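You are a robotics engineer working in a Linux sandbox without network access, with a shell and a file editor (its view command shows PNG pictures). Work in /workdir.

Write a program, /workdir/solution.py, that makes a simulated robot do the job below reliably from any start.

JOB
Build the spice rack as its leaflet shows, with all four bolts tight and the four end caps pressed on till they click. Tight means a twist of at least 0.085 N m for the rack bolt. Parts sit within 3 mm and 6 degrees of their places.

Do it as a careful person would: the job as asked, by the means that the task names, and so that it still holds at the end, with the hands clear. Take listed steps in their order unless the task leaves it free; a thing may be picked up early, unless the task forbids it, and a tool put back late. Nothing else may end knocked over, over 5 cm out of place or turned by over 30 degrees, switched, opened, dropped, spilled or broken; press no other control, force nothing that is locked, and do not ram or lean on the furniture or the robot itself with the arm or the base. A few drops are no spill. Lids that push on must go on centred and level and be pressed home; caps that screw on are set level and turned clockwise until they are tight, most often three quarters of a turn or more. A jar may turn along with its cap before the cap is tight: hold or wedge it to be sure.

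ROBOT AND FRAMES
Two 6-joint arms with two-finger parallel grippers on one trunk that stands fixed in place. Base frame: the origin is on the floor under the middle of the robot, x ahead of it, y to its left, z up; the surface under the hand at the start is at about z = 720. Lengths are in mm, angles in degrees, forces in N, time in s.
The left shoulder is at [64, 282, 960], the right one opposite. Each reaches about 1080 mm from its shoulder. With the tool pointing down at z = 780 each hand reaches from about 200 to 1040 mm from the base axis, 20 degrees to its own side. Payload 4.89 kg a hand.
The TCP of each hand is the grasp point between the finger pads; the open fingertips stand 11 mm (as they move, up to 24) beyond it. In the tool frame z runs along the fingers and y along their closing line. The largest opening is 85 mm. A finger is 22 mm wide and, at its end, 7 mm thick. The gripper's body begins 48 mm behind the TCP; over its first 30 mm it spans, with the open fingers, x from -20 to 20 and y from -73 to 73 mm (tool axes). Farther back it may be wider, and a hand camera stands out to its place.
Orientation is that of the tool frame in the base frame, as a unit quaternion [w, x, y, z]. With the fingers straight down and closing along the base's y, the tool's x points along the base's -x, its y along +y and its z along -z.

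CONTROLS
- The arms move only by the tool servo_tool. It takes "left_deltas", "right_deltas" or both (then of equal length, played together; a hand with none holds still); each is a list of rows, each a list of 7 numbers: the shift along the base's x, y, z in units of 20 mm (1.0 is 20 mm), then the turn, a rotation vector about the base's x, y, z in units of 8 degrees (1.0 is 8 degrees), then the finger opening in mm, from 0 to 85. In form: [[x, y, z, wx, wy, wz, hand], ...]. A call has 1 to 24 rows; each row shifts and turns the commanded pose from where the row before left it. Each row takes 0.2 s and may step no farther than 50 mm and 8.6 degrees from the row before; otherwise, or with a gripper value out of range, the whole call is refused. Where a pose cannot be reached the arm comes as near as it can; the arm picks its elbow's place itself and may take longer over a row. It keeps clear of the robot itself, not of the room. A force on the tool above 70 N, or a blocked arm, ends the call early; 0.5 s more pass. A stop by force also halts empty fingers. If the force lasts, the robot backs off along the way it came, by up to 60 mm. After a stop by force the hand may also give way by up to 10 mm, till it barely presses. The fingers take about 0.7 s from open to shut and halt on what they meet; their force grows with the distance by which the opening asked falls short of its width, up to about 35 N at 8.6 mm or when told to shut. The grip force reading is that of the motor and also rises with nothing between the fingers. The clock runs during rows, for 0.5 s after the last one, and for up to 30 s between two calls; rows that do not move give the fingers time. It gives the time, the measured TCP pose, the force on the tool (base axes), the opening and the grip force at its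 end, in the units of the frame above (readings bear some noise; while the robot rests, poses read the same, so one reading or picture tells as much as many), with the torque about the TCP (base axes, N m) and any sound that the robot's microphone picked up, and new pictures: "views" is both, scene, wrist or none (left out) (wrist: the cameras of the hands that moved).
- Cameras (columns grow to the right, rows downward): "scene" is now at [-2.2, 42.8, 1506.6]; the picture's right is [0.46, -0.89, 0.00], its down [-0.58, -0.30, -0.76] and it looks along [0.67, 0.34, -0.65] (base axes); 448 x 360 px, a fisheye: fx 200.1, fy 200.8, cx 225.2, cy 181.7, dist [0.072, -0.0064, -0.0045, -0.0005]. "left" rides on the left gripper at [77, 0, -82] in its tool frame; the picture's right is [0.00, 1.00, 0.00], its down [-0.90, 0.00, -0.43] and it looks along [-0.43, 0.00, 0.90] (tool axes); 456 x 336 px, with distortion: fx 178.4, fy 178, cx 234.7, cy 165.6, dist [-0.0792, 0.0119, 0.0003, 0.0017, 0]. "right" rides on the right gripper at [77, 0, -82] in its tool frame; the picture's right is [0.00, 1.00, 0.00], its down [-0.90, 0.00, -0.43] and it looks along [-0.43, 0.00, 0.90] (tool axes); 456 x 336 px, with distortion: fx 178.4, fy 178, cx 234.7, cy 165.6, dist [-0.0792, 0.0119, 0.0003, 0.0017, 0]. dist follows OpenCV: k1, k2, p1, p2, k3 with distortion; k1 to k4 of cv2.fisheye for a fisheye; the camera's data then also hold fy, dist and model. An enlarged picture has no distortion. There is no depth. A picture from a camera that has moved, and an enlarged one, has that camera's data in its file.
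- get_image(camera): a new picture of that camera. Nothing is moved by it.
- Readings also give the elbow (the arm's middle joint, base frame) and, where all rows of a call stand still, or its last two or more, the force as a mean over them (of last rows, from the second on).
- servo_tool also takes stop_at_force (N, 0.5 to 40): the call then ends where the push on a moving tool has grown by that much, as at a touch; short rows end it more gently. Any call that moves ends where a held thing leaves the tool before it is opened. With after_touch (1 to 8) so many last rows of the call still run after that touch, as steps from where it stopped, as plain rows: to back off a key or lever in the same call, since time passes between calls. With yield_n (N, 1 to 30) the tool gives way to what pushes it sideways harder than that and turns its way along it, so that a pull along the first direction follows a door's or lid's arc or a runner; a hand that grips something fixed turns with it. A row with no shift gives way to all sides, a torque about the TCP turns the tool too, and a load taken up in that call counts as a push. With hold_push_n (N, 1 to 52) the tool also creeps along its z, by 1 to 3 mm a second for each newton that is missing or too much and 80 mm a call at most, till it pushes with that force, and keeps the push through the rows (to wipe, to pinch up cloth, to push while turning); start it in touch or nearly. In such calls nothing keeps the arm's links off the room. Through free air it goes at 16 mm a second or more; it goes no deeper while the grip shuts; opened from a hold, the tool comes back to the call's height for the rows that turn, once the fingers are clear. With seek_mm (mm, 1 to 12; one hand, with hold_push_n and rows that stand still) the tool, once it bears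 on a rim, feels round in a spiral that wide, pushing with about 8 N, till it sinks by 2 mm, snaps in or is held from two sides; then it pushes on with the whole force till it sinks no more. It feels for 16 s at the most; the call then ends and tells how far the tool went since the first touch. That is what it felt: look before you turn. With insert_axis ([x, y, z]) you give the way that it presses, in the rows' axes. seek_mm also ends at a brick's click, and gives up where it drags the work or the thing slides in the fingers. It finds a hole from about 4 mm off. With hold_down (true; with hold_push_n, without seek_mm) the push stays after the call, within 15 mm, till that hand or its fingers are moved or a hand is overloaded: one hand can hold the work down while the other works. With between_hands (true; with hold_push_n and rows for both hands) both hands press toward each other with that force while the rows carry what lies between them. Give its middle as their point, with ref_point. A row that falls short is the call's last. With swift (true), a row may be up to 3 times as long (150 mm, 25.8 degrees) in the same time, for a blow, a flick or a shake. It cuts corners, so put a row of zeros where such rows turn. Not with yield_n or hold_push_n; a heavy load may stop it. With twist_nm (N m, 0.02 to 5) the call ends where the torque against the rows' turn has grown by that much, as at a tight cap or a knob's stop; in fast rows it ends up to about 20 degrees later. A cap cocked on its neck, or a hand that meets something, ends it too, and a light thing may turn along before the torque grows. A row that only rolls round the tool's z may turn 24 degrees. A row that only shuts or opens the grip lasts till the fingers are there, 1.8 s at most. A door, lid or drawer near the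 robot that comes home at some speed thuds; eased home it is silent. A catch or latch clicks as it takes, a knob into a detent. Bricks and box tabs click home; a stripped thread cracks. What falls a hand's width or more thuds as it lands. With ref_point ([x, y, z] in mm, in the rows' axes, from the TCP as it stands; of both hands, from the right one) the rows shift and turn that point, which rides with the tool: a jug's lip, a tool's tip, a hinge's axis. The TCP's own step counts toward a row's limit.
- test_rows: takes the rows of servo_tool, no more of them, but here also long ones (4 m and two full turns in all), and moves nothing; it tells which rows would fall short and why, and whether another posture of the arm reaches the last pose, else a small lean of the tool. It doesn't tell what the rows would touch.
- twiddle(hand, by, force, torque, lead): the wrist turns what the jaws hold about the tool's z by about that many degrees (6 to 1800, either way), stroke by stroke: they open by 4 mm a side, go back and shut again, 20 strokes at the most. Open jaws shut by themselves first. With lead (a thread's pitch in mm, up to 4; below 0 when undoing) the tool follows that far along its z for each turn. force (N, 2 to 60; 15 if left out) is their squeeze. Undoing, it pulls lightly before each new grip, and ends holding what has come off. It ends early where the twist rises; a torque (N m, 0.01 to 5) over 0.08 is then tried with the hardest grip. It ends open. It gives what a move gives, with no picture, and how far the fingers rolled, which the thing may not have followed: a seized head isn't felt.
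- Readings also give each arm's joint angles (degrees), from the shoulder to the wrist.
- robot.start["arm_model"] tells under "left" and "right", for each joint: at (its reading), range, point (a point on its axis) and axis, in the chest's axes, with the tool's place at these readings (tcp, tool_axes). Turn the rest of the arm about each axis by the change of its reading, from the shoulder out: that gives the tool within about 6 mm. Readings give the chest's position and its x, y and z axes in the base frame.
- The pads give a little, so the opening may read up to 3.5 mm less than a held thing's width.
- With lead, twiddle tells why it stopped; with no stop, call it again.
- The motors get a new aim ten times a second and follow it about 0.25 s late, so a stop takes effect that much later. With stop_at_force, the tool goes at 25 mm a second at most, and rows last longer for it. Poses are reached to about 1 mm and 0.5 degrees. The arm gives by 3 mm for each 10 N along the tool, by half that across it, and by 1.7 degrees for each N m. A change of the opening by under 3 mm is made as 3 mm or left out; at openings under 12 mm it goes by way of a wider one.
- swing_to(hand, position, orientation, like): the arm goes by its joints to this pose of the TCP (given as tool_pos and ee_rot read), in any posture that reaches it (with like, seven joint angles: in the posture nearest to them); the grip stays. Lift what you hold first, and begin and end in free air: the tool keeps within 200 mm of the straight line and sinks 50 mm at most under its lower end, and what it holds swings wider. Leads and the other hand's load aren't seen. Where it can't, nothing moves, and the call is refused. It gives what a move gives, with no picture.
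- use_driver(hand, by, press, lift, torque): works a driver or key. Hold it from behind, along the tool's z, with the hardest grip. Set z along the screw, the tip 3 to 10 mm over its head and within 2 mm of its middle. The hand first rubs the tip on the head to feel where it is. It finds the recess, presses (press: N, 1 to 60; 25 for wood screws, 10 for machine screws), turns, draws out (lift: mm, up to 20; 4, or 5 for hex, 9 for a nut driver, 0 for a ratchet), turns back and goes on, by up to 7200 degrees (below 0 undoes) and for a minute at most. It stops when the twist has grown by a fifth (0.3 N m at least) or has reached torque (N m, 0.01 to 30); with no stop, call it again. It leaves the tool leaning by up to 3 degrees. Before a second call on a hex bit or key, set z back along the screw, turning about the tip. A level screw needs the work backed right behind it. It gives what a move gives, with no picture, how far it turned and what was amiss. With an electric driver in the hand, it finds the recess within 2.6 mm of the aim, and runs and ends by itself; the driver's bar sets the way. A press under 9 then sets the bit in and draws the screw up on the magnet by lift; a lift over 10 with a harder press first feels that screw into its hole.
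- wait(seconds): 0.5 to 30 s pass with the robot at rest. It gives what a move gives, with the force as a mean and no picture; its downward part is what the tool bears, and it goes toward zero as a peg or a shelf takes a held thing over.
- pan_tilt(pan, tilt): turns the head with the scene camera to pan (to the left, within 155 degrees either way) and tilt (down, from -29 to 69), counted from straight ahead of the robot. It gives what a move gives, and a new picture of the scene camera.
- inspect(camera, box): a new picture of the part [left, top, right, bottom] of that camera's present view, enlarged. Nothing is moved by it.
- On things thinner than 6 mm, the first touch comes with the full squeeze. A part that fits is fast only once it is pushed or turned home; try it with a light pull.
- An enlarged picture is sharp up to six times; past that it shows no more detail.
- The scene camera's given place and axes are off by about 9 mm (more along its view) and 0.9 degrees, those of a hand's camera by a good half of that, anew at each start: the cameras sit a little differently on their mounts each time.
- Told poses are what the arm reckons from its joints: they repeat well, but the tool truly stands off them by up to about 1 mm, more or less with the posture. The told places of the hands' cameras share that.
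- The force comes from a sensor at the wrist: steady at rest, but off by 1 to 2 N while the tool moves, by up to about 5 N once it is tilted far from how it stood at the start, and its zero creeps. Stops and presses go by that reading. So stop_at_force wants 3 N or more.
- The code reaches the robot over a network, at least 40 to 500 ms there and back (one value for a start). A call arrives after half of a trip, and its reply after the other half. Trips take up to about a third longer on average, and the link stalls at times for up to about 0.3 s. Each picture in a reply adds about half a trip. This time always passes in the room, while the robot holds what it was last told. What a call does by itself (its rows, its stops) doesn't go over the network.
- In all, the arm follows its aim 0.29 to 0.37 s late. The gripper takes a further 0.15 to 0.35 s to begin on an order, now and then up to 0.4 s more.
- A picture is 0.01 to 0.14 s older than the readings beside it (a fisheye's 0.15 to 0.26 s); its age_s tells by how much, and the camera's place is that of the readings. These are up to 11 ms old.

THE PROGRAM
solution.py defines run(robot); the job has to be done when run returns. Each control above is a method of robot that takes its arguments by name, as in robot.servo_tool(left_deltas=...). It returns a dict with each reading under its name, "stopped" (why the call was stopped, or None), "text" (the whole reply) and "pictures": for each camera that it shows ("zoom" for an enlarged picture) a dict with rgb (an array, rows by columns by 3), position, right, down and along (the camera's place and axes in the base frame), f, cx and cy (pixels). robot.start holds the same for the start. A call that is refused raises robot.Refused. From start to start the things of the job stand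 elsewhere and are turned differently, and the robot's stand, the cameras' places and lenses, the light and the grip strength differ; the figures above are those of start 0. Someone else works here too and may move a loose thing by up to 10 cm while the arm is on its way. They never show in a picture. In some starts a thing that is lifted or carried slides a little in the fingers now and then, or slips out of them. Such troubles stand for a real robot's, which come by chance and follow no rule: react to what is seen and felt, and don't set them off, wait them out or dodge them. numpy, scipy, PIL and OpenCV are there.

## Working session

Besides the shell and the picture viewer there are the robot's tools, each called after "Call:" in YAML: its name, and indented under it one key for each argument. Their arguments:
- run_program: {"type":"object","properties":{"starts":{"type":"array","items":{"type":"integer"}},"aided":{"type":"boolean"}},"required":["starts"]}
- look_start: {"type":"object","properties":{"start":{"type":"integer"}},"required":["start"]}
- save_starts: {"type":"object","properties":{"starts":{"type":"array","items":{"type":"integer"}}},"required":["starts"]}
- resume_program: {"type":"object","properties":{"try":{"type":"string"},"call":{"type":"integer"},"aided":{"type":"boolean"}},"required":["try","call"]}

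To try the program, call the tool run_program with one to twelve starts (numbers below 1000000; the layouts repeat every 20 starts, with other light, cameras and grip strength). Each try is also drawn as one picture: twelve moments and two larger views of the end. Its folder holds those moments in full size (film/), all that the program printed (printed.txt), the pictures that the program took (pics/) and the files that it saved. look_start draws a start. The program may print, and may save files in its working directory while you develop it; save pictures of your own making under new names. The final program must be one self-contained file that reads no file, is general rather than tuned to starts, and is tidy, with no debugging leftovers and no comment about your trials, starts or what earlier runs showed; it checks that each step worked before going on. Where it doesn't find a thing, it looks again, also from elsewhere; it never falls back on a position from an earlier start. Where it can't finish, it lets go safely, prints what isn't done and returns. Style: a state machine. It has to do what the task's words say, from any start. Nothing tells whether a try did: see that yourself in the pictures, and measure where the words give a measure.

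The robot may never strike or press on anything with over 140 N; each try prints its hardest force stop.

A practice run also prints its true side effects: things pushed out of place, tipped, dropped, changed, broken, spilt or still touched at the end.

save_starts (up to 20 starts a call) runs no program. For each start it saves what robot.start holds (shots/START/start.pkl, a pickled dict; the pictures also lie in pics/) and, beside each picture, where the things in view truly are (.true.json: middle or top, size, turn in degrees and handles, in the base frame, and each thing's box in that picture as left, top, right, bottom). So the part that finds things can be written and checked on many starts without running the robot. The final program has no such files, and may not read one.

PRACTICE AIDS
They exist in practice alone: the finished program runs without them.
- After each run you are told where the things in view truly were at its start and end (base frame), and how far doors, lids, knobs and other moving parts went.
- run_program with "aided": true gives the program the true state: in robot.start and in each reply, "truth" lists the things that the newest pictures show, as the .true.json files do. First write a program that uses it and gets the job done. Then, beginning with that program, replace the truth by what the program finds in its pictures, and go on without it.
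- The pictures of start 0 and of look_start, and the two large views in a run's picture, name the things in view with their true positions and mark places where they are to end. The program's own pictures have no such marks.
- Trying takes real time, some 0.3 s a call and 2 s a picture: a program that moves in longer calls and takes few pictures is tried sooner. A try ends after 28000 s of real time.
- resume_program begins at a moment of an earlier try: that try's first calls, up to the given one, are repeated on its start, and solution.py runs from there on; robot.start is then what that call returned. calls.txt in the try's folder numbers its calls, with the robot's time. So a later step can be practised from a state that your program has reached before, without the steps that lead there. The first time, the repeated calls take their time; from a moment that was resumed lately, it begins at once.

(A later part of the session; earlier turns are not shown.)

```bash
cd /workdir && cat src/5_bench.py
```

```text
# ---------------------------------------------------------------- the bench

@dataclass(eq=False)
class Part:
    kind: Kind
    pose: Pose
    rest: Rest
    home: Pose             # its place in its holder
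    seat: Pose = None      # in the rack, once it is fitted
    state: str = "stock"   # "stock", "astray", "missing" (to be searched for) or "lost"
    failed: list = field(default_factory=list)  # grasps that did not work on it
    drags: int = 0

    @property
    def outline(self):
        return (self.rest if self.rest.roll else self.kind.rests[0]).outline


@dataclass
class Plan:
    """An arm's way with a part: the grasp, and the part's pose at the start and the goal as that grasp counts it."""
    arm: Arm
    part: Part
    grasp: Grasp
    start: Pose
    goal: Pose
    rest: Rest = None      # at the goal, if that is not the part's seat


class Bench:
    """Where the board, the rack and the parts are known to be, and the ways of moving the parts among them."""

    def __init__(self, pose):
        self.board = self.rack = pose
        self.aligned = False
        self.parts = [Part(kind, pose @ place, kind.rests[0], pose @ place) for kind, place in STOCK]

    def move_board(self, pose):
        for part in self.parts:
            part.pose = part.home = pose @ self.board.inverse() @ part.home
        self.board = self.rack = pose

    def place_of(self, part):
        return self.rack @ part.seat if part.seat else part.pose

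    def loose(self, kind, *states):
        return [part for part in self.parts if part.kind is kind and not part.seat and part.state in states]

    def known(self, without):
        return [part for part in self.parts if part is not without and part.state in ("stock", "astray")]

    def taken(self, part, pose):
        """Whether another part of this kind is known to lie there, or a long one along the same line."""
        middle, half = middle_of(part.kind.on_rack), part.kind.lever * part.kind.long
        ends = pose(middle + [(-half, 0, 0), (half, 0, 0)])
        for place in (self.place_of(other) for other in self.known(part) if other.kind is part.kind):
            along, across, up = Pose(place(middle), yaw=place.heading).inverse()(ends).T
            if abs(along.mean()) < half + 8 and np.abs(across).max() < 8 and abs(up.mean()) < 60:
                return True
        return False

    def distance(self, points, without=None):
        """The least distance of these points from the known things; below zero within them."""
        least = math.inf
        things = [(self.board, FIXTURES), *((self.place_of(part), part.kind.boxes) for part in self.known(without))]
        for pose, boxes in things:
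            x, y, z = pose.inverse()(points).T
            for (x0, y0, z0), *_, (x1, y1, z1) in boxes:
                least = min(least, np.maximum.reduce([x0 - x, x - x1, y0 - y, y - y1, z0 - z, z - z1]).min())
        return least

    def can_lie(self, part, rest, pose):
        """Whether the part can be there: not within a known thing, and a small one sunk in only where a hole is."""
        if self.taken(part, pose):
            return False
        if rest.use != "held":
            return self.distance([pose(middle_of(rest.outline))], part) > 1
        holes = [other.home.pos for other in self.parts if other.kind is part.kind]
        return part.kind.long or pose.pos[2] > 120 or any(np.linalg.norm(hole - pose.pos) < 10 for hole in holes)

    def identify(self, part, views, starts):
        """The best fit of the part to these views from pairs of a rest and a pose, with its rest."""
        fits = [(Fit(part.pose), part.rest)]

        def consider(rest, pose, vector, reach, handicap=0.0):
            fit = fit_outline(views, rest.outline, pose.turned(pose(middle_of(rest.outline)), vector), reach)
            if self.can_lie(part, rest, fit.pose):
                fits.append((replace(fit, score=fit.score - handicap), rest))
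            return max(fits, key=lambda result: result[0].score)

        for rest, pose in starts:
            long, wide, _ = rest.size > 60
            reach = (3, 3, 22, 12 * wide, 10 * long, 0 if rest.period == 1 else 3 if long else 15)
            for angle in range(0, rest.period, 180 if long else 30):
                consider(rest, pose, (0, 0, angle), reach)
            for along in (-8, 8) if long else ():
                consider(rest, pose @ Pose((along, 0, 0)), (0, 0, 0), reach)
        upright, rest = max(fits, key=lambda result: result[0].score)
        if max(rest.size) < 60 and 0.45 < upright.share < 0.9:
            for turned in yaws(90):
                consider(rest, upright.pose, turned((22, 0, 0)) @ Pose(yaw=-upright.pose.heading).rot,
                         (2, 2, 3, 12, 12, 8), 0.15)
        return max(fits, key=lambda result: result[0].score)

    def has_room(self, arm, tool, opening, margin, without=None):
        """Whether hand and wrist can come straight down to this pose."""
        if self.distance(arm.wrist_joints(tool), without) < 65:
            return False
        points = hand_points(round(opening))
        return all(self.distance(tool.shifted(z=z)(points), without) > margin for z in (0, 20, 45, 80))

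    @staticmethod
    def holds(arm, kind, pose, grasp):
        """The ways to count the part's pose so that the arm reaches it with this grasp, with costs, cheapest first."""
        found = []
        for alike in kind.alike[:1] if grasp.rough else kind.alike:
            tool = pose @ alike @ grasp.tool
            if abs(tool.yaw) < 110 and tool.tilt < 64 and (slack := arm.slack(tool.shifted(z=kind.entry + 25))) > 4:
                cost = 0.25 * tool.tilt + 0.01 * tool.tilt ** 2 + 0.01 * abs(tool.yaw - 1) + 0.3 * max(0, 25 - slack)
                found.append((cost, pose @ alike))
        return sorted(found, key=lambda hold: hold[0])

    def choose_plan(self, starts, goal, arms, rest=None, rough=False):
        """The least strained way to bring one part from its start to the goal without touching anything, or None.

        The first of the arms is preferred. With a rest, the goal is not the part's seat and more grasps will do.
        """
        def first_clear(arm, holds, part, grasp, opening):
            clear = (hold for hold in holds if self.has_room(arm, hold[1] @ grasp.tool, opening, 0.3, part))
            return next(clear, (math.inf, None))

        first, options = next(iter(starts)), []
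        kind = first.kind
        grasps = kind.grasps + kind.rescues * bool(rest)
        if rough and rest.use == "bare" and kind.lever < 30:
            grasps += pinches(rest.outline, starts[first])
        for arm, grasp in itertools.product(arms, grasps):
            ends = self.holds(arm, kind, goal, grasp)
            for part, pose in starts.items() if ends else ():
                if begins := self.holds(arm, kind, pose, grasp):
                    extra = grasp.cost + 15 * part.failed.count(grasp) + 1.5 * (arm is not arms[0])
                    extra += 0.002 * apart(pose.pos, goal.pos) + 0.01 * apart((pose.pos + goal.pos) / 2, arm.links.shoulder)
                    options.append((begins[0][0] + ends[0][0] + extra, extra, arm, part, grasp, begins, ends))
        least, plan = math.inf, None
        for bound, extra, arm, part, grasp, begins, ends in sorted(options, key=lambda option: option[0]):
            if bound >= least:
                break
            start_cost, start = first_clear(arm, begins, part, grasp, grasp.opening)
            goal_cost, end = first_clear(arm, ends if start else [], part, grasp, grasp.width + 5)
            if start_cost + goal_cost + extra < least:
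                least, plan = start_cost + goal_cost + extra, Plan(arm, part, grasp, start, end, rest)
        return plan

    def lay_downs(self, part, rest):
        """Poses in which the part can be laid down in this rest: its holder, and free places, the nearest first."""
        if rest.use == "held":
            yield part.home.shifted(z=part.kind.drop)
        spots, used = self.board(lattice(block((-150, 120), 390, 0), 30)) if rest.use == "bare" else [], []
        for spot in sorted(spots, key=lambda spot: apart(spot, part.pose.pos)):
            if all(apart(spot, other) > 55 for other in used):
                poses = (Pose(spot, yaw=self.board.yaw) @ turned @ rest.pose for turned in yaws(90))
                if poses := [pose for pose in poses if self.is_free(pose(part.kind.points) * (1, 1, 0), part)]:
                    used.append(spot)
                    yield from poses

    def is_free(self, footprint, part):
        return self.on_board(footprint) and self.distance(footprint + (0, 0, 20), part) > 19

    def on_board(self, points):
        local = self.board.inverse()(points)[:, :2]
        return bool(np.all((local > BOARD[0, :2]) & (local < BOARD[-1, :2])))

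    def rescue_plan(self, part, seat, arms):
        """A way to lay the part down so that it can go on to its seat, by way of its earlier rests; or None."""
        def leads_on(pose, rest):
            if not rest.roll:
                return self.choose_plan({part: pose}, seat, arms)
            return any(self.choose_plan({part: pose}, goal, arms, earlier) for earlier, goal in stations)

        stations = []
        for rest in part.kind.rests[:part.kind.rests.index(part.rest) + 1]:
            goals = list(itertools.islice((pose for pose in self.lay_downs(part, rest) if leads_on(pose, rest)), 8))
            for goal in goals:
                if plan := self.choose_plan({part: part.pose}, goal, arms, rest, rest is part.rest):
                    return plan
            if rest.roll or not stations:
                stations += [(rest, goal) for goal in goals]
        return None

    def drag_path(self, part, arm):
        """A path for the shut fingertips that draws the part into the open or tips it over, or None."""
        rest, options = part.rest, []
        level = part.pose @ rest.pose.inverse()
        corners = rest.pose(rest.outline[0].corners)
        top = corners[corners[:, 2] > corners[:, 2].max() - 0.3]
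        points = part.pose(part.kind.points)
        for heading, length in itertools.product(range(0, 360, 45), (14, 28)):
            way = Pose(yaw=heading)((1, 0, 0))
            if rest.use == "tip":
                pivot = way * (rest.pose(corners_of(rest.outline)) @ way).max()
                edge = Pose(top.mean(0) + way * ((top - top.mean(0)) @ way).max())
                path = [edge.turned(pivot, np.cross((0, 0, angle), way)).pos + 4.5 * way for angle in range(0, 61, 5)]
                if np.linalg.norm(pivot) > 12:
                    continue
            else:
                path = np.linspace(top.mean(0), top.mean(0) + length * way, length // 2 + 1)
            shift = level.rot @ way * length
            tool = arm.leaning(Pose(level(path[0]), yaw=wrap(level.heading + heading + 90, 180)) @ tips_at(0, 0, 0),
                               level(path[0]), 10)
            tools = [tool.shifted(*level.rot @ (point - path[0])) for point in path]
            low = np.maximum(points, (-math.inf, -math.inf, points[:, 2].min() + 3))
            if all(self.distance(low + shift * share, part) > -1.5 for share in (0.3, 0.6, 1)) and all(
                    self.has_room(arm, tool.shifted(z=5), 0, 1, part) for tool in (tools[0], tools[-1])):
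                high = np.maximum(points, (-math.inf, -math.inf, max(points[:, 2].max(), level.pos[2] + 16))) + shift
                room = min(self.distance(high, part), 14) + 20 * self.on_board(high.mean(0, keepdims=True) + shift)
                options.append((room - 0.05 * length, tools))
        options.sort(key=lambda option: -option[0])
        return options[part.drags % len(options)][1] if options else None
```

```bash
cd /workdir && cat src/4_kit.py
```

```text
# ---------------------------------------------------------------- the kit
# The rack's frame lies on the board under the middle of the base, with y along the rack.
# A part's frame lies in the middle of its top, with x along it and y along the fingers' closing line.

PIN = Spot("light", 1, 0, 2.9, 5.5)
HOLE = Spot("wood", -1, 0, 3.5, 6.5)
RING = Spot("light", 1, 4.0, 5.5, 8.0)
HEAD = Spot("light", 1, 0, 4.8, 8.0)


@dataclass(eq=False)
class Rest:
    """One way in which a part can lie."""
    roll: float        # about its x axis
    height: float      # of its origin over what it lies on
    period: int        # turn about the vertical after which it looks the same
    outline: list
    use: str = "bare"  # "held" in its holder, "bare" on any level top, "tip" where it must be tipped over first

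    def pose(self):
        """The part over the point on which it lies."""
        rot = turn([self.roll, 0, 0])
        x, y, _ = rot @ middle_of(self.outline)
        return Pose((-x, -y, self.height), rot)

    def size(self):
        return np.ptp(self.pose(corners_of(self.outline)), axis=0)


@dataclass(eq=False)
class Grasp:
    tool: Pose         # in the part's frame
    width: float
    opening: float     # of the fingers as they come down
    cost: float = 0.0
    rough: bool = False  # the part may turn in the fingers, so that this only does for moving it aside

    @property
    def least(self):
        """The opening that is read at least while the part is held."""
        return 3.0 if self.rough else self.width - 3.8


@dataclass(eq=False)
class Kind:
    """What is known of one sort of part; lengths are in its own frame."""
    name: str
    boxes: list        # the room that it takes
    rests: list        # the first is that in its holder
    on_rack: list      # its outline against the dark rack
    in_hand: list      # and as the camera sees it in the fingers,
    shown: list        # round these points
    entry: float       # height over its seat at which it can first touch
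    leeway: float      # height over its seat up to which it may be let go
    lever: float       # distance of its fitting ends from the middle
    alike: list        # turns that leave it the same
    grasps: list       # of the upright part
    rescues: list = field(default_factory=list)  # grasps that turn it from one rest to another
    drop: float = 0.0  # height from which a rescue lets it slide into its holder

    @property
    def long(self):
        return self.lever > 60

    def points(self):
        return np.concatenate([lattice(box, 9) for box in self.boxes])


def yaws(step):
    return [Pose(yaw=angle) for angle in range(0, 360, step)]


def grasps(width, openings, *tools):
    return [Grasp(tool, width, opening, 20 * k) for k, opening in enumerate(openings) for tool in tools]


def from_above(width, openings, depth, leans, shifts=(0,)):
    """Grasps with the lower corner of the fingertips at the depth; the first opening and shift are preferred."""
    found = []
    for lean, shift in itertools.product(leans, shifts):
        tool = tips_at(shift + np.clip(0.3 * lean, -4, 4), 0, 11 * math.sin(math.radians(abs(lean))) - depth, lean)
        for grasp in grasps(width, openings, tool @ Pose((0, 0, tip_reach(0) - tip_reach(width)))):
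            found.append(replace(grasp, cost=grasp.cost + 0.4 * abs(shift - shifts[0])))
    return found


def pinches(outline, pose):
    """Rough grasps straight down on a small part that lies at this pose, from all sides."""
    corners, found = pose(corners_of(outline)), []
    for turned in yaws(15):
        local = turned.inverse()(corners)
        low, high = local.min(0), local.max(0)
        (x, y, _), width = (low + high) / 2, high[1] - low[1]
        for shift, z in itertools.product((0, -7, 7), (low[2] + 1, high[2] - 7)):
            tool = pose.inverse() @ turned @ tips_at(x + shift, y, z)
            found.append(Grasp(tool, width, width + 3.5, 25 + width + abs(shift) + z - low[2], rough=True))
    return found


def rod_piece(radius, start, end):
    return Solid(circles((radius, start), (radius, end))[:, [2, 0, 1]], "glint")


SLAT_BODY = [Solid(rounded(108, 9, 14, 0.8), "wood")]
SLAT_HOLES = [disc(x, 0, 0, 3.5, -1) for x in (-90, 90)]
SLAT = Kind("slat", [block(108, 9, (-14, 0))],
            [Rest(0, 14, 180, SLAT_BODY + SLAT_HOLES), Rest(90, 9, 180, SLAT_BODY, "tip")],
            SLAT_BODY, SLAT_BODY, shown=[(-108, 0, 0), (-50, 0, 0)], entry=11, leeway=5.5, lever=90, alike=yaws(180),
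            grasps=from_above(18, (27, 22), 7, range(-16, 1, 4), (-6, -45, 45, -85, 85)))

FRAME_RINGS = [(-18, 0, 0), (18, 0, 0)]
FRAME_TOPS = RING.solids(FRAME_RINGS)
FRAME_BARS = [block(41, 9.25, (-18, 0)), block(41, 9.25, (-82, -64))]
FRAME_POSTS = [block(9.25, 9.25, (-122, 23)) + (x, 0, 0) for x in (-50, 50)]
FRAME_PRONGS = [block(2.9, 9.25, (23, 38)) + (x, 0, 0) for x in (-56.35, -43.65, 43.65, 56.35)]
FRAME_BODY = [Solid(box, "light", -1) for box in FRAME_BARS + FRAME_POSTS + FRAME_PRONGS]
FRAME = Kind("side frame", FRAME_BARS + [block(9.25, 9.25, (-122, 38)) + (x, 0, 0) for x in (-50, 50)],
             [Rest(0, 122, 180, FRAME_TOPS), Rest(90, 9.25, 360, FRAME_BODY)],
             FRAME_TOPS, FRAME_TOPS, shown=[(18, 0, 0), (-50, 0, 38)], entry=22, leeway=6, lever=50,
             alike=yaws(180), grasps=from_above(18.5, (36,), 17, range(-24, 25, 3)),
             rescues=grasps(18.5, (32, 24), *(Pose((x, 0, 0), yaw=90) @ tips_at(side * depth, 0, 19, side * lean)
                                              for x in (-50, 50) for side in (-1, 1)
                                              for depth, lean in ((2.5, 60), (0.2, 45)))))

SHELF_PINS = [(x, y, 15.3) for x in (-90, 90) for y in (-17, 17)]
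SHELF_TOPS = [disc(*pin, 2.7, 1) for pin in SHELF_PINS]
SHELF_BOXES = [block(148.5, 39.5, (-9, 0)), block(121, (-39.5, -36.5), (0, 12)), block(121, (36.5, 39.5), (0, 12))]
SHELF_BODY = [Solid(box, "light", -1) for box in SHELF_BOXES]
SHELF = Kind("upper shelf", SHELF_BOXES, [Rest(0, 9, 180, SHELF_TOPS, "held"), Rest(0, 9, 180, SHELF_BODY + SHELF_TOPS)],
             SHELF_TOPS, SHELF_TOPS, shown=SHELF_PINS[:2], entry=44, leeway=6, lever=135, alike=yaws(180),
             grasps=from_above(79, (85,), 2, range(-12, 1, 4), (0, -45, 45)))

BOLT_BODY = [Solid(circles((5, 0), (5, -6)), "glint"), Solid(circles((3, -6), (3, -16.5), (2.5, -17)), "glint")]
BOLT = Kind("bolt", [block(5, 5, (-6, 0)), block(3, 3, (-17, -6))],
            [Rest(0, 6, 1, [Solid(circles((4.8, 0)), "wood", -1)], "held"), Rest(77, 6.2, 360, BOLT_BODY),
             Rest(180, 0, 1, BOLT_BODY[::-1], "tip")],
            [disc(0, 0, 0, 4.7, 1)], [disc(0, 0, 0, 4.7, 1), disc(0, 0, 0, 3.0, -1)], shown=[(0, 0, 0), (0, 0, -17)],
            entry=5.5, leeway=1.2, lever=0, alike=yaws(15), drop=6.5,
            grasps=from_above(10, (18, 14), 5.2, range(0, 19, 3)),
            rescues=grasps(10, (20, 14), tips_at(-5.2, 0, -7.05, 25), tips_at(4.4, 0, -4, 77), tips_at(-4.4, 0, -4, -77)))

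ROD_COLLARS = [rod_piece(6, 120.3 * end, 124.5 * end) for end in (-1, 1)]
ROD_ENDS = ROD_COLLARS + [rod_piece(3, a * end, b * end) for a, b in ((70, 119), (126, 144.5)) for end in (-1, 1)]
ROD = Kind("guard rod", [block(144.5, 3, 3), block((-124.5, -120.3), 6, 6), block((120.3, 124.5), 6, 6)],
           [Rest(0, 6, 180, ROD_ENDS, "held"), Rest(0, 6, 180, [rod_piece(3, -144.5, 144.5), *ROD_COLLARS])],
           ROD_ENDS, ROD_ENDS, shown=[(-140, 0, 0), (-100, 0, 0)], entry=18, leeway=4.5, lever=130,
           alike=[flip @ Pose(rot=turn([roll, 0, 0])) for flip in yaws(180) for roll in range(-25, 26, 5)],
           grasps=from_above(6, (15, 12), 5, [0], (-30, 0, 30, -60, 60)),
           rescues=from_above(6, (15, 12), 5, [0], (-107, 107)))

CAP_TOP = [Solid(rounded(9.25, 9.25, 11.6, 1.5), "teal")]
CAP_BODY = CAP_TOP + [Solid(np.r_[block(7, 7, (-16.5, -11.6)), block(5.6, 5.6, (-19, -18))], "teal")]
CAP = Kind("end cap", [block(9.25, 9.25, (-19, 0))],
           [Rest(0, 11.6, 90, CAP_TOP, "held"), Rest(0, 19, 90, CAP_BODY), Rest(90, 9.25, 360, CAP_BODY),
            Rest(180, 0, 90, CAP_BODY)],
           CAP_TOP, CAP_TOP, shown=[(0, 0, 0), (0, 0, -19)], entry=6, leeway=3, lever=10, alike=yaws(90), drop=2.5,
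           grasps=from_above(18.5, (29, 23), 8.5, range(-21, 22, 3)),
           rescues=grasps(18.5, (29, 23), tips_at(-1.5, 0, -8, 30), tips_at(1.5, 0, -7, -150), tips_at(5, 0, -5.8, 90),
                          tips_at(-5, 0, -5.8, -90), tips_at(0, 0, -3, 180)))

# Where the board holds the parts; each is searched for round there before it is taken.
STOCK = [*((SLAT, Pose((-165 + 36 * k, 295, 20), yaw=90)) for k in range(5)),
         *((FRAME, Pose((72, y, 122))) for y in (260, 350)),
         (SHELF, Pose((-140, 0, 17), yaw=90)),
         *((BOLT, Pose((-160 + 35 * k, -365, 22))) for k in range(4)),
         *((ROD, Pose((-20, y, 19))) for y in (-200, -240)),
         *((CAP, Pose((-155 + 48 * k, -302, 22))) for k in range(4))]
BOARD = block((-190, 148), 418, (-15, 0))
FIXTURES = [BOARD, block(1000, 1000, (-80, -15)),                                                   # table
            block((170, 400), 270, (0, 100)), block((210, 400), 270, (0, 330)),                     # leaflet
            block(65, 150, (0, 8)), *(block(2, 121, (0, 20)) + (x, 0, 0) for x in (-63, 63)),       # base
            block((-76, -67), 90, (0, 14)), *(block(40, 5, (0, 14)) + (0, y, 0) for y in (-157, 157)),
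            *(block((-183, -3), 5, (0, 6)) + (0, y, 0) for y in (245, 345)),                        # holders
            *(block((-183, -97), 6, (0, 8)) + (0, y, 0) for y in (-60, 60)),
            *(block(7, 7, (0, 14)) + (x, y, 0) for x in (22, 122) for y in (260, 350)),
            *(block(4, (-255, -187), (0, 22)) + (x, 0, 0) for x in (-110, 70)),
            block((-178, -40), (-378, -353), (0, 16)), block((-174, 5), (-318, -287), (0, 10.4)),
            block((50, 90), (-353, -317), (0, 45)), block((58, 82), (-368, -302), (45, 102))]       # hex key
BOLT_TRAVEL, CAP_TRAVEL = 5.6, 1.3


@dataclass
class Job:
    """One thing to do: an action on a part of a kind at a seat, and the marks by which the rack is found for it."""
    action: str
    kind: Kind
    seat: Pose
    spot: Spot
    marks: list


def leaflet():
    """The jobs in the leaflet's order; within a step, the seats farthest from the stock come first."""
    lower, upper = (34, 0, -34), (17, -17)
    ends = (135, -135)

    def pairs(xs, y, z):
        return [(x, side * y, z) for x in xs for side in (-1, 1)]

    jobs = [Job("fit", SLAT, Pose((x, 0, 27), yaw=90), PIN, pairs(lower[k:], 90, 23.3)) for k, x in enumerate(lower)]
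    jobs += [Job("fit", FRAME, Pose((0, y, 130)), HOLE, pairs(lower, 90, 27)) for y in ends[::-1]]
    jobs += [Job("fit", SHELF, Pose((0, 0, 133), yaw=90), RING, pairs((18, -18), 135, 130))]
    for action in ("fit", "tighten"):
        jobs += [Job(action, BOLT, Pose((x, y, 139 + BOLT_TRAVEL)), PIN, pairs(upper, 90, 148.3))
                 for y in ends for x in (18, -18)]
    jobs += [Job("fit", SLAT, Pose((x, 0, 152), yaw=90), PIN, pairs(upper[k:], 90, 148.3)) for k, x in enumerate(upper)]
    jobs += [Job("fit", ROD, Pose((x, 0, 156), yaw=90), HEAD, pairs((18, -18), 135, 139)) for x in (50, -50)]
    for y in ends:
        jobs += [Job(action, CAP, Pose((x, y, 179.6 + CAP_TRAVEL)), HEAD, [(18, y, 139), (-18, y, 139)])
                 for action in ("fit", "press") for x in (50, -50)]
    return jobs


def board_pattern(points):
    """How dark and how wooden the full board is at these points of the rack's frame."""
    def covers(pose, box):
        local = pose.inverse()(points)[..., :2]
        return np.all((local > box[0, :2]) & (local < box[-1, :2]), -1)

    dark = covers(Pose(), block(65, 150, 0)) | covers(Pose((-140, 0, 0)), block(40, 149, 0))
    wood = covers(Pose((-83, -302, 0)), block(92, 15, 0)) | covers(Pose((-108, -365, 0)), block(70, 13, 0))
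    for kind, pose in STOCK:
        if kind is SLAT:
            wood |= covers(pose, block(108, 11, 0))
    return dark.astype(np.float32), wood.astype(np.float32), covers(Pose((-20, 0, 0)), block(170, 420, 0))


def find_board(view):
    """The rack's frame as the head camera sees it, and how well the picture matches."""
    cell, middle = 5.0, Pose((700, 0, 0))
    grid = middle(plane_grid(700, 900, cell)) + (0, 0, 14)
    light, wood = view.sample("light", grid), view.sample("wood", grid)
    best = (-1.0, middle)
    for angle in range(-30, 31, 2):
        dark, wooden, window = board_pattern(Pose(yaw=-angle)(plane_grid(380, 480, cell)))
        offset, score = peak((likeness(light, -dark, window) + likeness(wood, wooden, window)) / 2)
        if score > best[0]:
            best = (score, middle @ Pose((*offset * cell, 0), yaw=angle))
    return best[1], best[0]
```

```bash
cd /workdir && cat src/1_geometry.py src/2_pictures.py
```

```text
import functools
import itertools
import math
import re
from dataclasses import dataclass, field, replace

import cv2
import numpy as np
from scipy.optimize import least_squares
from scipy.spatial.transform import Rotation

BOARD_HEIGHT = 735.0


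class Trouble(Exception):
    """A step did not work; the text says what was seen or felt."""


class Slipped(Trouble):
    """The thing in the fingers has left them."""


# ---------------------------------------------------------------- geometry

def turn(vector):
    """Rotation matrix of a rotation vector in degrees."""
    return Rotation.from_rotvec(vector, degrees=True).as_matrix()


def turn_vector(matrix):
    return Rotation.from_matrix(matrix).as_rotvec(degrees=True)


def wrap(angle, period=360.0):
    return (angle + period / 2) % period - period / 2


def apart(a, b):
    """Level distance of two points."""
    return math.hypot(a[0] - b[0], a[1] - b[1])


class Pose:
    """A rigid placement: a @ b chains two of them, a(points) maps points."""

    def __init__(self, pos=(0, 0, 0), rot=None, yaw=0.0):
        self.pos = np.array(pos, float)
        self.rot = turn([0, 0, yaw]) if rot is None else np.array(rot, float)

    def __matmul__(self, other):
        return Pose(self(other.pos), self.rot @ other.rot)

    def __call__(self, points):
        return np.asarray(points, float) @ self.rot.T + self.pos

    def inverse(self):
        return Pose(-self.rot.T @ self.pos, self.rot.T)

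    def shifted(self, x=0.0, y=0.0, z=0.0):
        """Moved along the base axes."""
        return Pose(self.pos + (x, y, z), self.rot)

    def at_height(self, z):
        return Pose((self.pos[0], self.pos[1], z), self.rot)

    def turned(self, pivot, vector):
        """Turned about a point by a rotation vector in the base axes."""
        return Pose(pivot, turn(vector)) @ self.shifted(*-np.asarray(pivot))

    @property
    def heading(self):
        """Heading of the x axis."""
        return math.degrees(math.atan2(self.rot[1, 0], self.rot[0, 0]))

    @property
    def yaw(self):
        """Heading of the y axis, counted from the base's y."""
        return math.degrees(math.atan2(-self.rot[0, 1], self.rot[1, 1]))

    @property
    def tilt(self):
        """How far the z axis is from pointing straight down."""
        return math.degrees(math.acos(np.clip(-self.rot[2, 2], -1, 1)))


def nudge(values):
    """The small pose of three shifts and three turns."""
    return Pose(values[:3], turn(values[3:]))


DOWN = Pose(rot=np.diag([-1.0, 1.0, -1.0]))


def hand_at(x, y, z, yaw=0.0):
    """The tool pointing straight down."""
    return Pose((x, y, z), yaw=yaw) @ DOWN


def tips_at(x, y, z, lean=0.0):
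    """The tool with its shut fingertips at this point, leaning about the fingers' closing line."""
    return Pose((x, y, z), turn([0, -lean, 0])) @ hand_at(0, 0, tip_reach(0))


def tip_reach(opening):
    """How far the fingertips stand beyond the TCP."""
    return float(np.interp(opening, [0, 20, 40, 60, 75, 85], [24, 24, 22.7, 19.3, 15.2, 11]))


def block(x, y, z):
    """Corners of a box; each argument is a half width or a pair of limits."""
    limits = [(-v, v) if np.isscalar(v) else v for v in (x, y, z)]
    return np.array(list(itertools.product(*limits)), float)


def lattice(box, spacing):
    """Points that fill a box."""
    axes = [np.linspace(low, high, math.ceil((high - low) / spacing) + 1) for low, high in zip(box[0], box[-1])]
    return np.array(list(itertools.product(*axes)))


def circles(*sections):
    """Corners of a round piece along z, from pairs of radius and height."""
    angles = np.linspace(0, 2 * math.pi, 28, endpoint=False)
    return np.concatenate([np.stack([r * np.cos(angles), r * np.sin(angles), z + 0 * angles], 1) for r, z in sections])


def rounded(half_x, half_y, height, radius):
    """Corners of a box with rounded edges that hangs from z = 0."""
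    ball = np.array([v for v in itertools.product((-1, 0, 1), repeat=3) if any(v)], float)
    ball *= radius / np.linalg.norm(ball, axis=1, keepdims=True)
    core = block(half_x - radius, half_y - radius, (radius - height, -radius))
    return (core[:, None] + ball).reshape(-1, 3)


# ---------------------------------------------------------------- pictures

def camera_pose(picture):
    return Pose(picture["position"], np.stack([picture[k] for k in ("right", "down", "along")], 1))


class View:
    """An undistorted picture with its camera, corrected by the measured mounting error."""

    def __init__(self, picture, level, mount=np.zeros(6)):
        self.picture = picture
        self.camera = camera_pose(picture).shifted(z=-level) @ nudge(mount)
        self.f = picture["f"]
        self.centre = np.array([picture["cx"], picture["cy"]]) - 0.5
        self.size = np.array(picture["rgb"].shape[1::-1])
        self.channels = {}

    def project(self, points):
        local = (np.asarray(points, float) - self.camera.pos) @ self.camera.rot
        return self.centre + self.f * local[..., :2] / np.maximum(local[..., 2:], 1.0)

    def on_level(self, pixels, z):
        """Where the rays of these pixels meet the level z."""
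        flat = (np.asarray(pixels, float) - self.centre) / self.f
        rays = np.concatenate([flat, np.ones_like(flat[..., :1])], -1) @ self.camera.rot.T
        return self.camera.pos + rays * ((z - self.camera.pos[2]) / rays[..., 2:])

    def shows(self, points, margin=4):
        pixels = self.project(points)
        return np.all((pixels > margin) & (pixels < self.size - 1 - margin), -1)

    def channel(self, name):
        """One number a pixel that is high on light, wooden, teal or glinting things."""
        if not self.channels:
            r, g, b = np.moveaxis(np.sqrt(self.picture["rgb"].astype(np.float32) + 8) / 16, 2, 0)
            light = (r + g + b) / 3
            glints = cv2.GaussianBlur(np.abs(light - cv2.GaussianBlur(light, (0, 0), 2)), (0, 0), 1.5)
            self.channels = {"light": light, "wood": 2 * (r - b), "teal": g + b - 2 * r, "glint": 4 * glints}
        return self.channels[name]

    def at(self, name, pixels):
        return cv2.remap(self.channel(name), pixels.astype(np.float32), None, cv2.INTER_LINEAR,
                         borderMode=cv2.BORDER_REPLICATE)

    def sample(self, name, points):
        """The channel at these points; its median where they are out of the picture."""
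        return np.where(self.shows(points, 0), self.at(name, self.project(points)), np.median(self.channel(name)))


def plane_grid(half_x, half_y, cell):
    """Points of the plane z = 0: rows run along x, columns along y."""
    nx, ny = int(round(half_x / cell)), int(round(half_y / cell))
    x, y = np.mgrid[-nx:nx + 1, -ny:ny + 1] * cell
    return np.stack([x, y, np.zeros_like(x)], -1)


def likeness(image, pattern, window, floor=0.02):
    """Correlation (-1 to 1) of a pattern within its window, damped where the image is flat."""
    weight = (window / window.sum()).astype(np.float32)
    pattern = pattern - (pattern * weight).sum()
    pattern = (pattern * weight / math.sqrt((pattern ** 2 * weight).sum())).astype(np.float32)
    image = image - image.mean()
    mean = cv2.matchTemplate(image, weight, cv2.TM_CCORR)
    spread = cv2.matchTemplate(image * image, weight, cv2.TM_CCORR) - mean ** 2
    return cv2.matchTemplate(image, pattern, cv2.TM_CCORR) / np.sqrt(np.maximum(spread, 0) + floor ** 2)


def peak(scores):
    """Offset of the highest score from the middle, in cells, and the score."""
    index = np.array(np.unravel_index(scores.argmax(), scores.shape))
    offset = index - (np.array(scores.shape) - 1) / 2
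    for axis, step in enumerate(np.eye(2, dtype=int)):
        if 0 < index[axis] < scores.shape[axis] - 1:
            low, top, high = (scores[tuple(index + k * step)] for k in (-1, 0, 1))
            offset[axis] += (low - high) / min(2 * (low - 2 * top + high), -1e-9)
    return offset, float(scores.max())


class Solid:
    """A convex piece that is higher (sign 1) or lower (-1) in a channel than what lies behind it."""

    def __init__(self, corners, channel, sign=1):
        self.corners, self.channel, self.sign = np.array(corners, float), channel, sign

    def outline(self, view, pose):
        """Points of the outline in the piece's frame, their pixels and their inward normals in the picture."""
        pixels = view.project(pose(self.corners))
        starts = cv2.convexHull(pixels.astype(np.float32), returnPoints=False).ravel()
        ends = np.roll(starts, -1)
        sides = self.corners[ends] - self.corners[starts]
        counts = np.clip(np.linalg.norm(sides, axis=1) / 1.2, 1, 28).astype(int)
        side = np.repeat(np.arange(len(sides)), counts)
        shares = np.concatenate([(np.arange(count) + 0.5) / count for count in counts])
        points = self.corners[starts][side] + shares[:, None] * sides[side]
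        normals = (pixels[ends] - pixels[starts])[side, ::-1] * (-1, 1)
        return points, view.project(pose(points)), normals / np.linalg.norm(normals, axis=1, keepdims=True)

    def contrast(self, view, pixels, normals, width):
        """The step across the outline at these pixels; on glinting steel any step in colour counts."""
        def step(name):
            return sum(np.sign(offset) / 2 * view.at(name, pixels + offset * width * normals)
                       for offset in (-1, -0.4, 0.4, 1))

        return np.hypot(step("light"), step("wood")) if self.channel == "glint" else self.sign * step(self.channel)


def disc(x, y, z, radius, sign):
    return Solid(circles((radius, z)) + (x, y, 0), "light", sign)


def corners_of(solids):
    return np.concatenate([solid.corners for solid in solids])


def middle_of(solids):
    corners = corners_of(solids)
    return (corners.min(0) + corners.max(0)) / 2


def search_pattern(view, solids, guess, reach, turns):
    """Poses on the guess's level at which the picture is like the solids seen from above, with scores, best first."""
    cell = 0.5 if reach <= 45 else 1.0
    middle = guess(middle_of(solids))
    pieces = [(guess(solid.corners) - middle) / cell for solid in solids]
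    span = np.linalg.norm(np.concatenate(pieces)[:, :2], axis=1).max()
    rim, count, first = round(3.5 / cell), round(reach / cell), solids[0]
    half = math.ceil(span) + rim
    image = first.sign * view.sample(first.channel, middle + plane_grid(half + count, half + count, 1) * cell)
    best, angles = np.full((2, 2 * count + 1, 2 * count + 1), -1.0)
    for angle in np.linspace(-turns, turns, 2 * math.ceil(math.radians(turns) * span / 2) + 1):
        pattern = np.zeros((2 * half + 1, 2 * half + 1), np.uint8)
        for solid, piece in zip(solids, pieces):
            hull = cv2.convexHull(np.rint((Pose(yaw=angle)(piece)[:, 1::-1] + half) * 16).astype(np.int32))
            cv2.fillConvexPoly(pattern, hull, 255 * (solid.sign == first.sign), cv2.LINE_8, 4)
        window = cv2.dilate(pattern, cv2.getStructuringElement(cv2.MORPH_ELLIPSE, (2 * rim + 1, 2 * rim + 1)))
        scores = likeness(image, pattern, window > 0)
        angles[scores > best] = angle
        best = np.maximum(best, scores)
    found = []
    for _ in range(6):
        i, j = np.unravel_index(best.argmax(), best.shape)
        pose = guess.turned(middle, (0, 0, angles[i, j])).shifted((i - count) * cell, (j - count) * cell)
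        found.append((pose, float(best[i, j])))
        along = pose.rot[1::-1, 0] * max(0.0, span - 50 / cell)
        cv2.line(best, np.int32((j, i) - along), np.int32((j, i) + along), -1.0, round(24 / cell))
    return found


def edges_of(view, solids, pose):
    """For each solid, those points of its outline that the picture shows and no like solid covers."""
    outlines = [solid.outline(view, pose) for solid in solids]
    for solid, (points, pixels, normals) in zip(solids, outlines):
        free = view.shows(pose(points))
        for other, (_, rim, inward) in zip(solids, outlines):
            if other is not solid and other.sign == solid.sign:
                free &= ((pixels - 2 * normals) @ inward.T < (rim * inward).sum(1)).any(1)
        if free.any():
            yield solid, points[free], pixels[free], normals[free]


@dataclass
class Fit:
    pose: Pose
    share: float = 0.0    # of the outline that lies on edges
    score: float = 0.0


def fit_outline(views, solids, guess, reach):
    """The pose near the guess at which the outlines of the solids lie on edges in the pictures.

    reach gives how far to search, for three shifts and three turns in level axes with x along the part.
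    """
    axes = Pose(guess(middle_of(solids)), yaw=guess.heading)
    local = axes.inverse() @ guess
    levers = [np.linalg.norm(np.delete(local(corners_of(solids)), k, 1), axis=1).max() for k in range(3)]
    free = np.flatnonzero(reach)
    unit = np.r_[1, 1, 1, np.degrees(1 / np.array(levers))][free]
    reach = np.array(reach, float)[free]
    values, step, fit = np.zeros(6), 1.2, Fit(guess)
    while np.prod(2 * (counts := np.ceil(reach / unit / step)) + 1) > 9000:
        step *= 1.15
    while step > 0.03:
        trials = np.stack(np.meshgrid(*(np.arange(-n, n + 1) for n in counts)), -1).reshape(-1, len(free)) * step * unit
        nudged = [axes @ nudge(values + 0.1 * np.eye(6)[k]) @ local for k in free]
        steps = []
        for view in views:
            for solid, points, pixels, normals in edges_of(view, solids, fit.pose):
                slopes = np.array([view.project(pose(points)) - pixels for pose in nudged]) / 0.1
                scale = view.f / np.linalg.norm(fit.pose(points) - view.camera.pos, axis=1, keepdims=True)
                width = np.maximum(1.3 * max(step, 0.3) * scale, 1.5)
                steps.append(solid.contrast(view, pixels + np.tensordot(trials, slopes, 1), normals, width))
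        if not steps:
            return Fit(guess)
        steps = np.concatenate(steps, 1)
        scores = np.arcsinh(steps / 0.05).mean(1)
        best = np.argmax(scores - 0.03 * (((values[free] + trials) / reach) ** 2).sum(1))
        values[free] += trials[best]
        fit = Fit(axes @ nudge(values) @ local, float((steps[best] > 0.03).mean()), float(scores[best]))
        step, counts = step / 1.7, np.full(len(free), 3 if len(free) < 4 else 2 if len(free) < 6 else 1)
    return fit


class Spot:
    """A round mark: between two radii it is higher (sign 1) or lower (-1) in a channel than around."""

    def __init__(self, channel, sign, inner, outer, window):
        self.channel, self.sign = channel, sign
        self.inner, self.outer, self.window = inner, outer, window

    def solids(self, marks):
        edges = [(self.outer, self.sign), (self.inner, -self.sign)]
        return [Solid(circles((radius, 0)) + mark, self.channel, sign)
                for mark in marks for radius, sign in edges if radius]

    def find(self, view, pose, reach):
        """The mark's middle, within reach of the pose in its xy plane, or None."""
        if not view.shows(pose(plane_grid(self.outer, self.outer, self.outer))).all():
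            return None
        cell = 0.25
        radius = np.linalg.norm(plane_grid(self.window, self.window, cell), axis=-1)
        pattern = np.clip((self.outer - radius) / cell + 0.5, 0, 1)
        if self.inner:
            pattern *= np.clip((radius - self.inner) / cell + 0.5, 0, 1)
        image = view.sample(self.channel, pose(plane_grid(reach + self.window, reach + self.window, cell)))
        offset, score = peak(likeness(image, self.sign * pattern, radius <= self.window))
        if score < 0.55 or np.abs(offset).max() * cell > reach - 0.2:
            return None
        return pose([*offset * cell, 0])

    def sightings(self, view, marks, pose, reach=2.0):
        """Pairs of a mark and where it is seen, for the marks that are seen."""
        seen = [(mark, self.find(view, pose @ Pose(mark), reach)) for mark in marks]
        return [(np.array(mark, float), point) for mark, point in seen if point is not None]


def fit_marks(pairs, pose):
    """The pose, shifted and turned on its level, that lays the marks on their sightings, and the mean miss."""
    marks, points = (np.array(side) for side in zip(*pairs))

    def misses(v):
        return ((pose @ Pose((v[0], v[1], 0), yaw=v[2]))(marks) - points)[:, :2].ravel()

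    v = least_squares(lambda v: np.r_[misses(v), 0.01 * v], np.zeros(3), loss="soft_l1", f_scale=0.3).x
    return pose @ Pose((v[0], v[1], 0), yaw=v[2]), float(np.sqrt(np.mean(misses(v) ** 2)))
```

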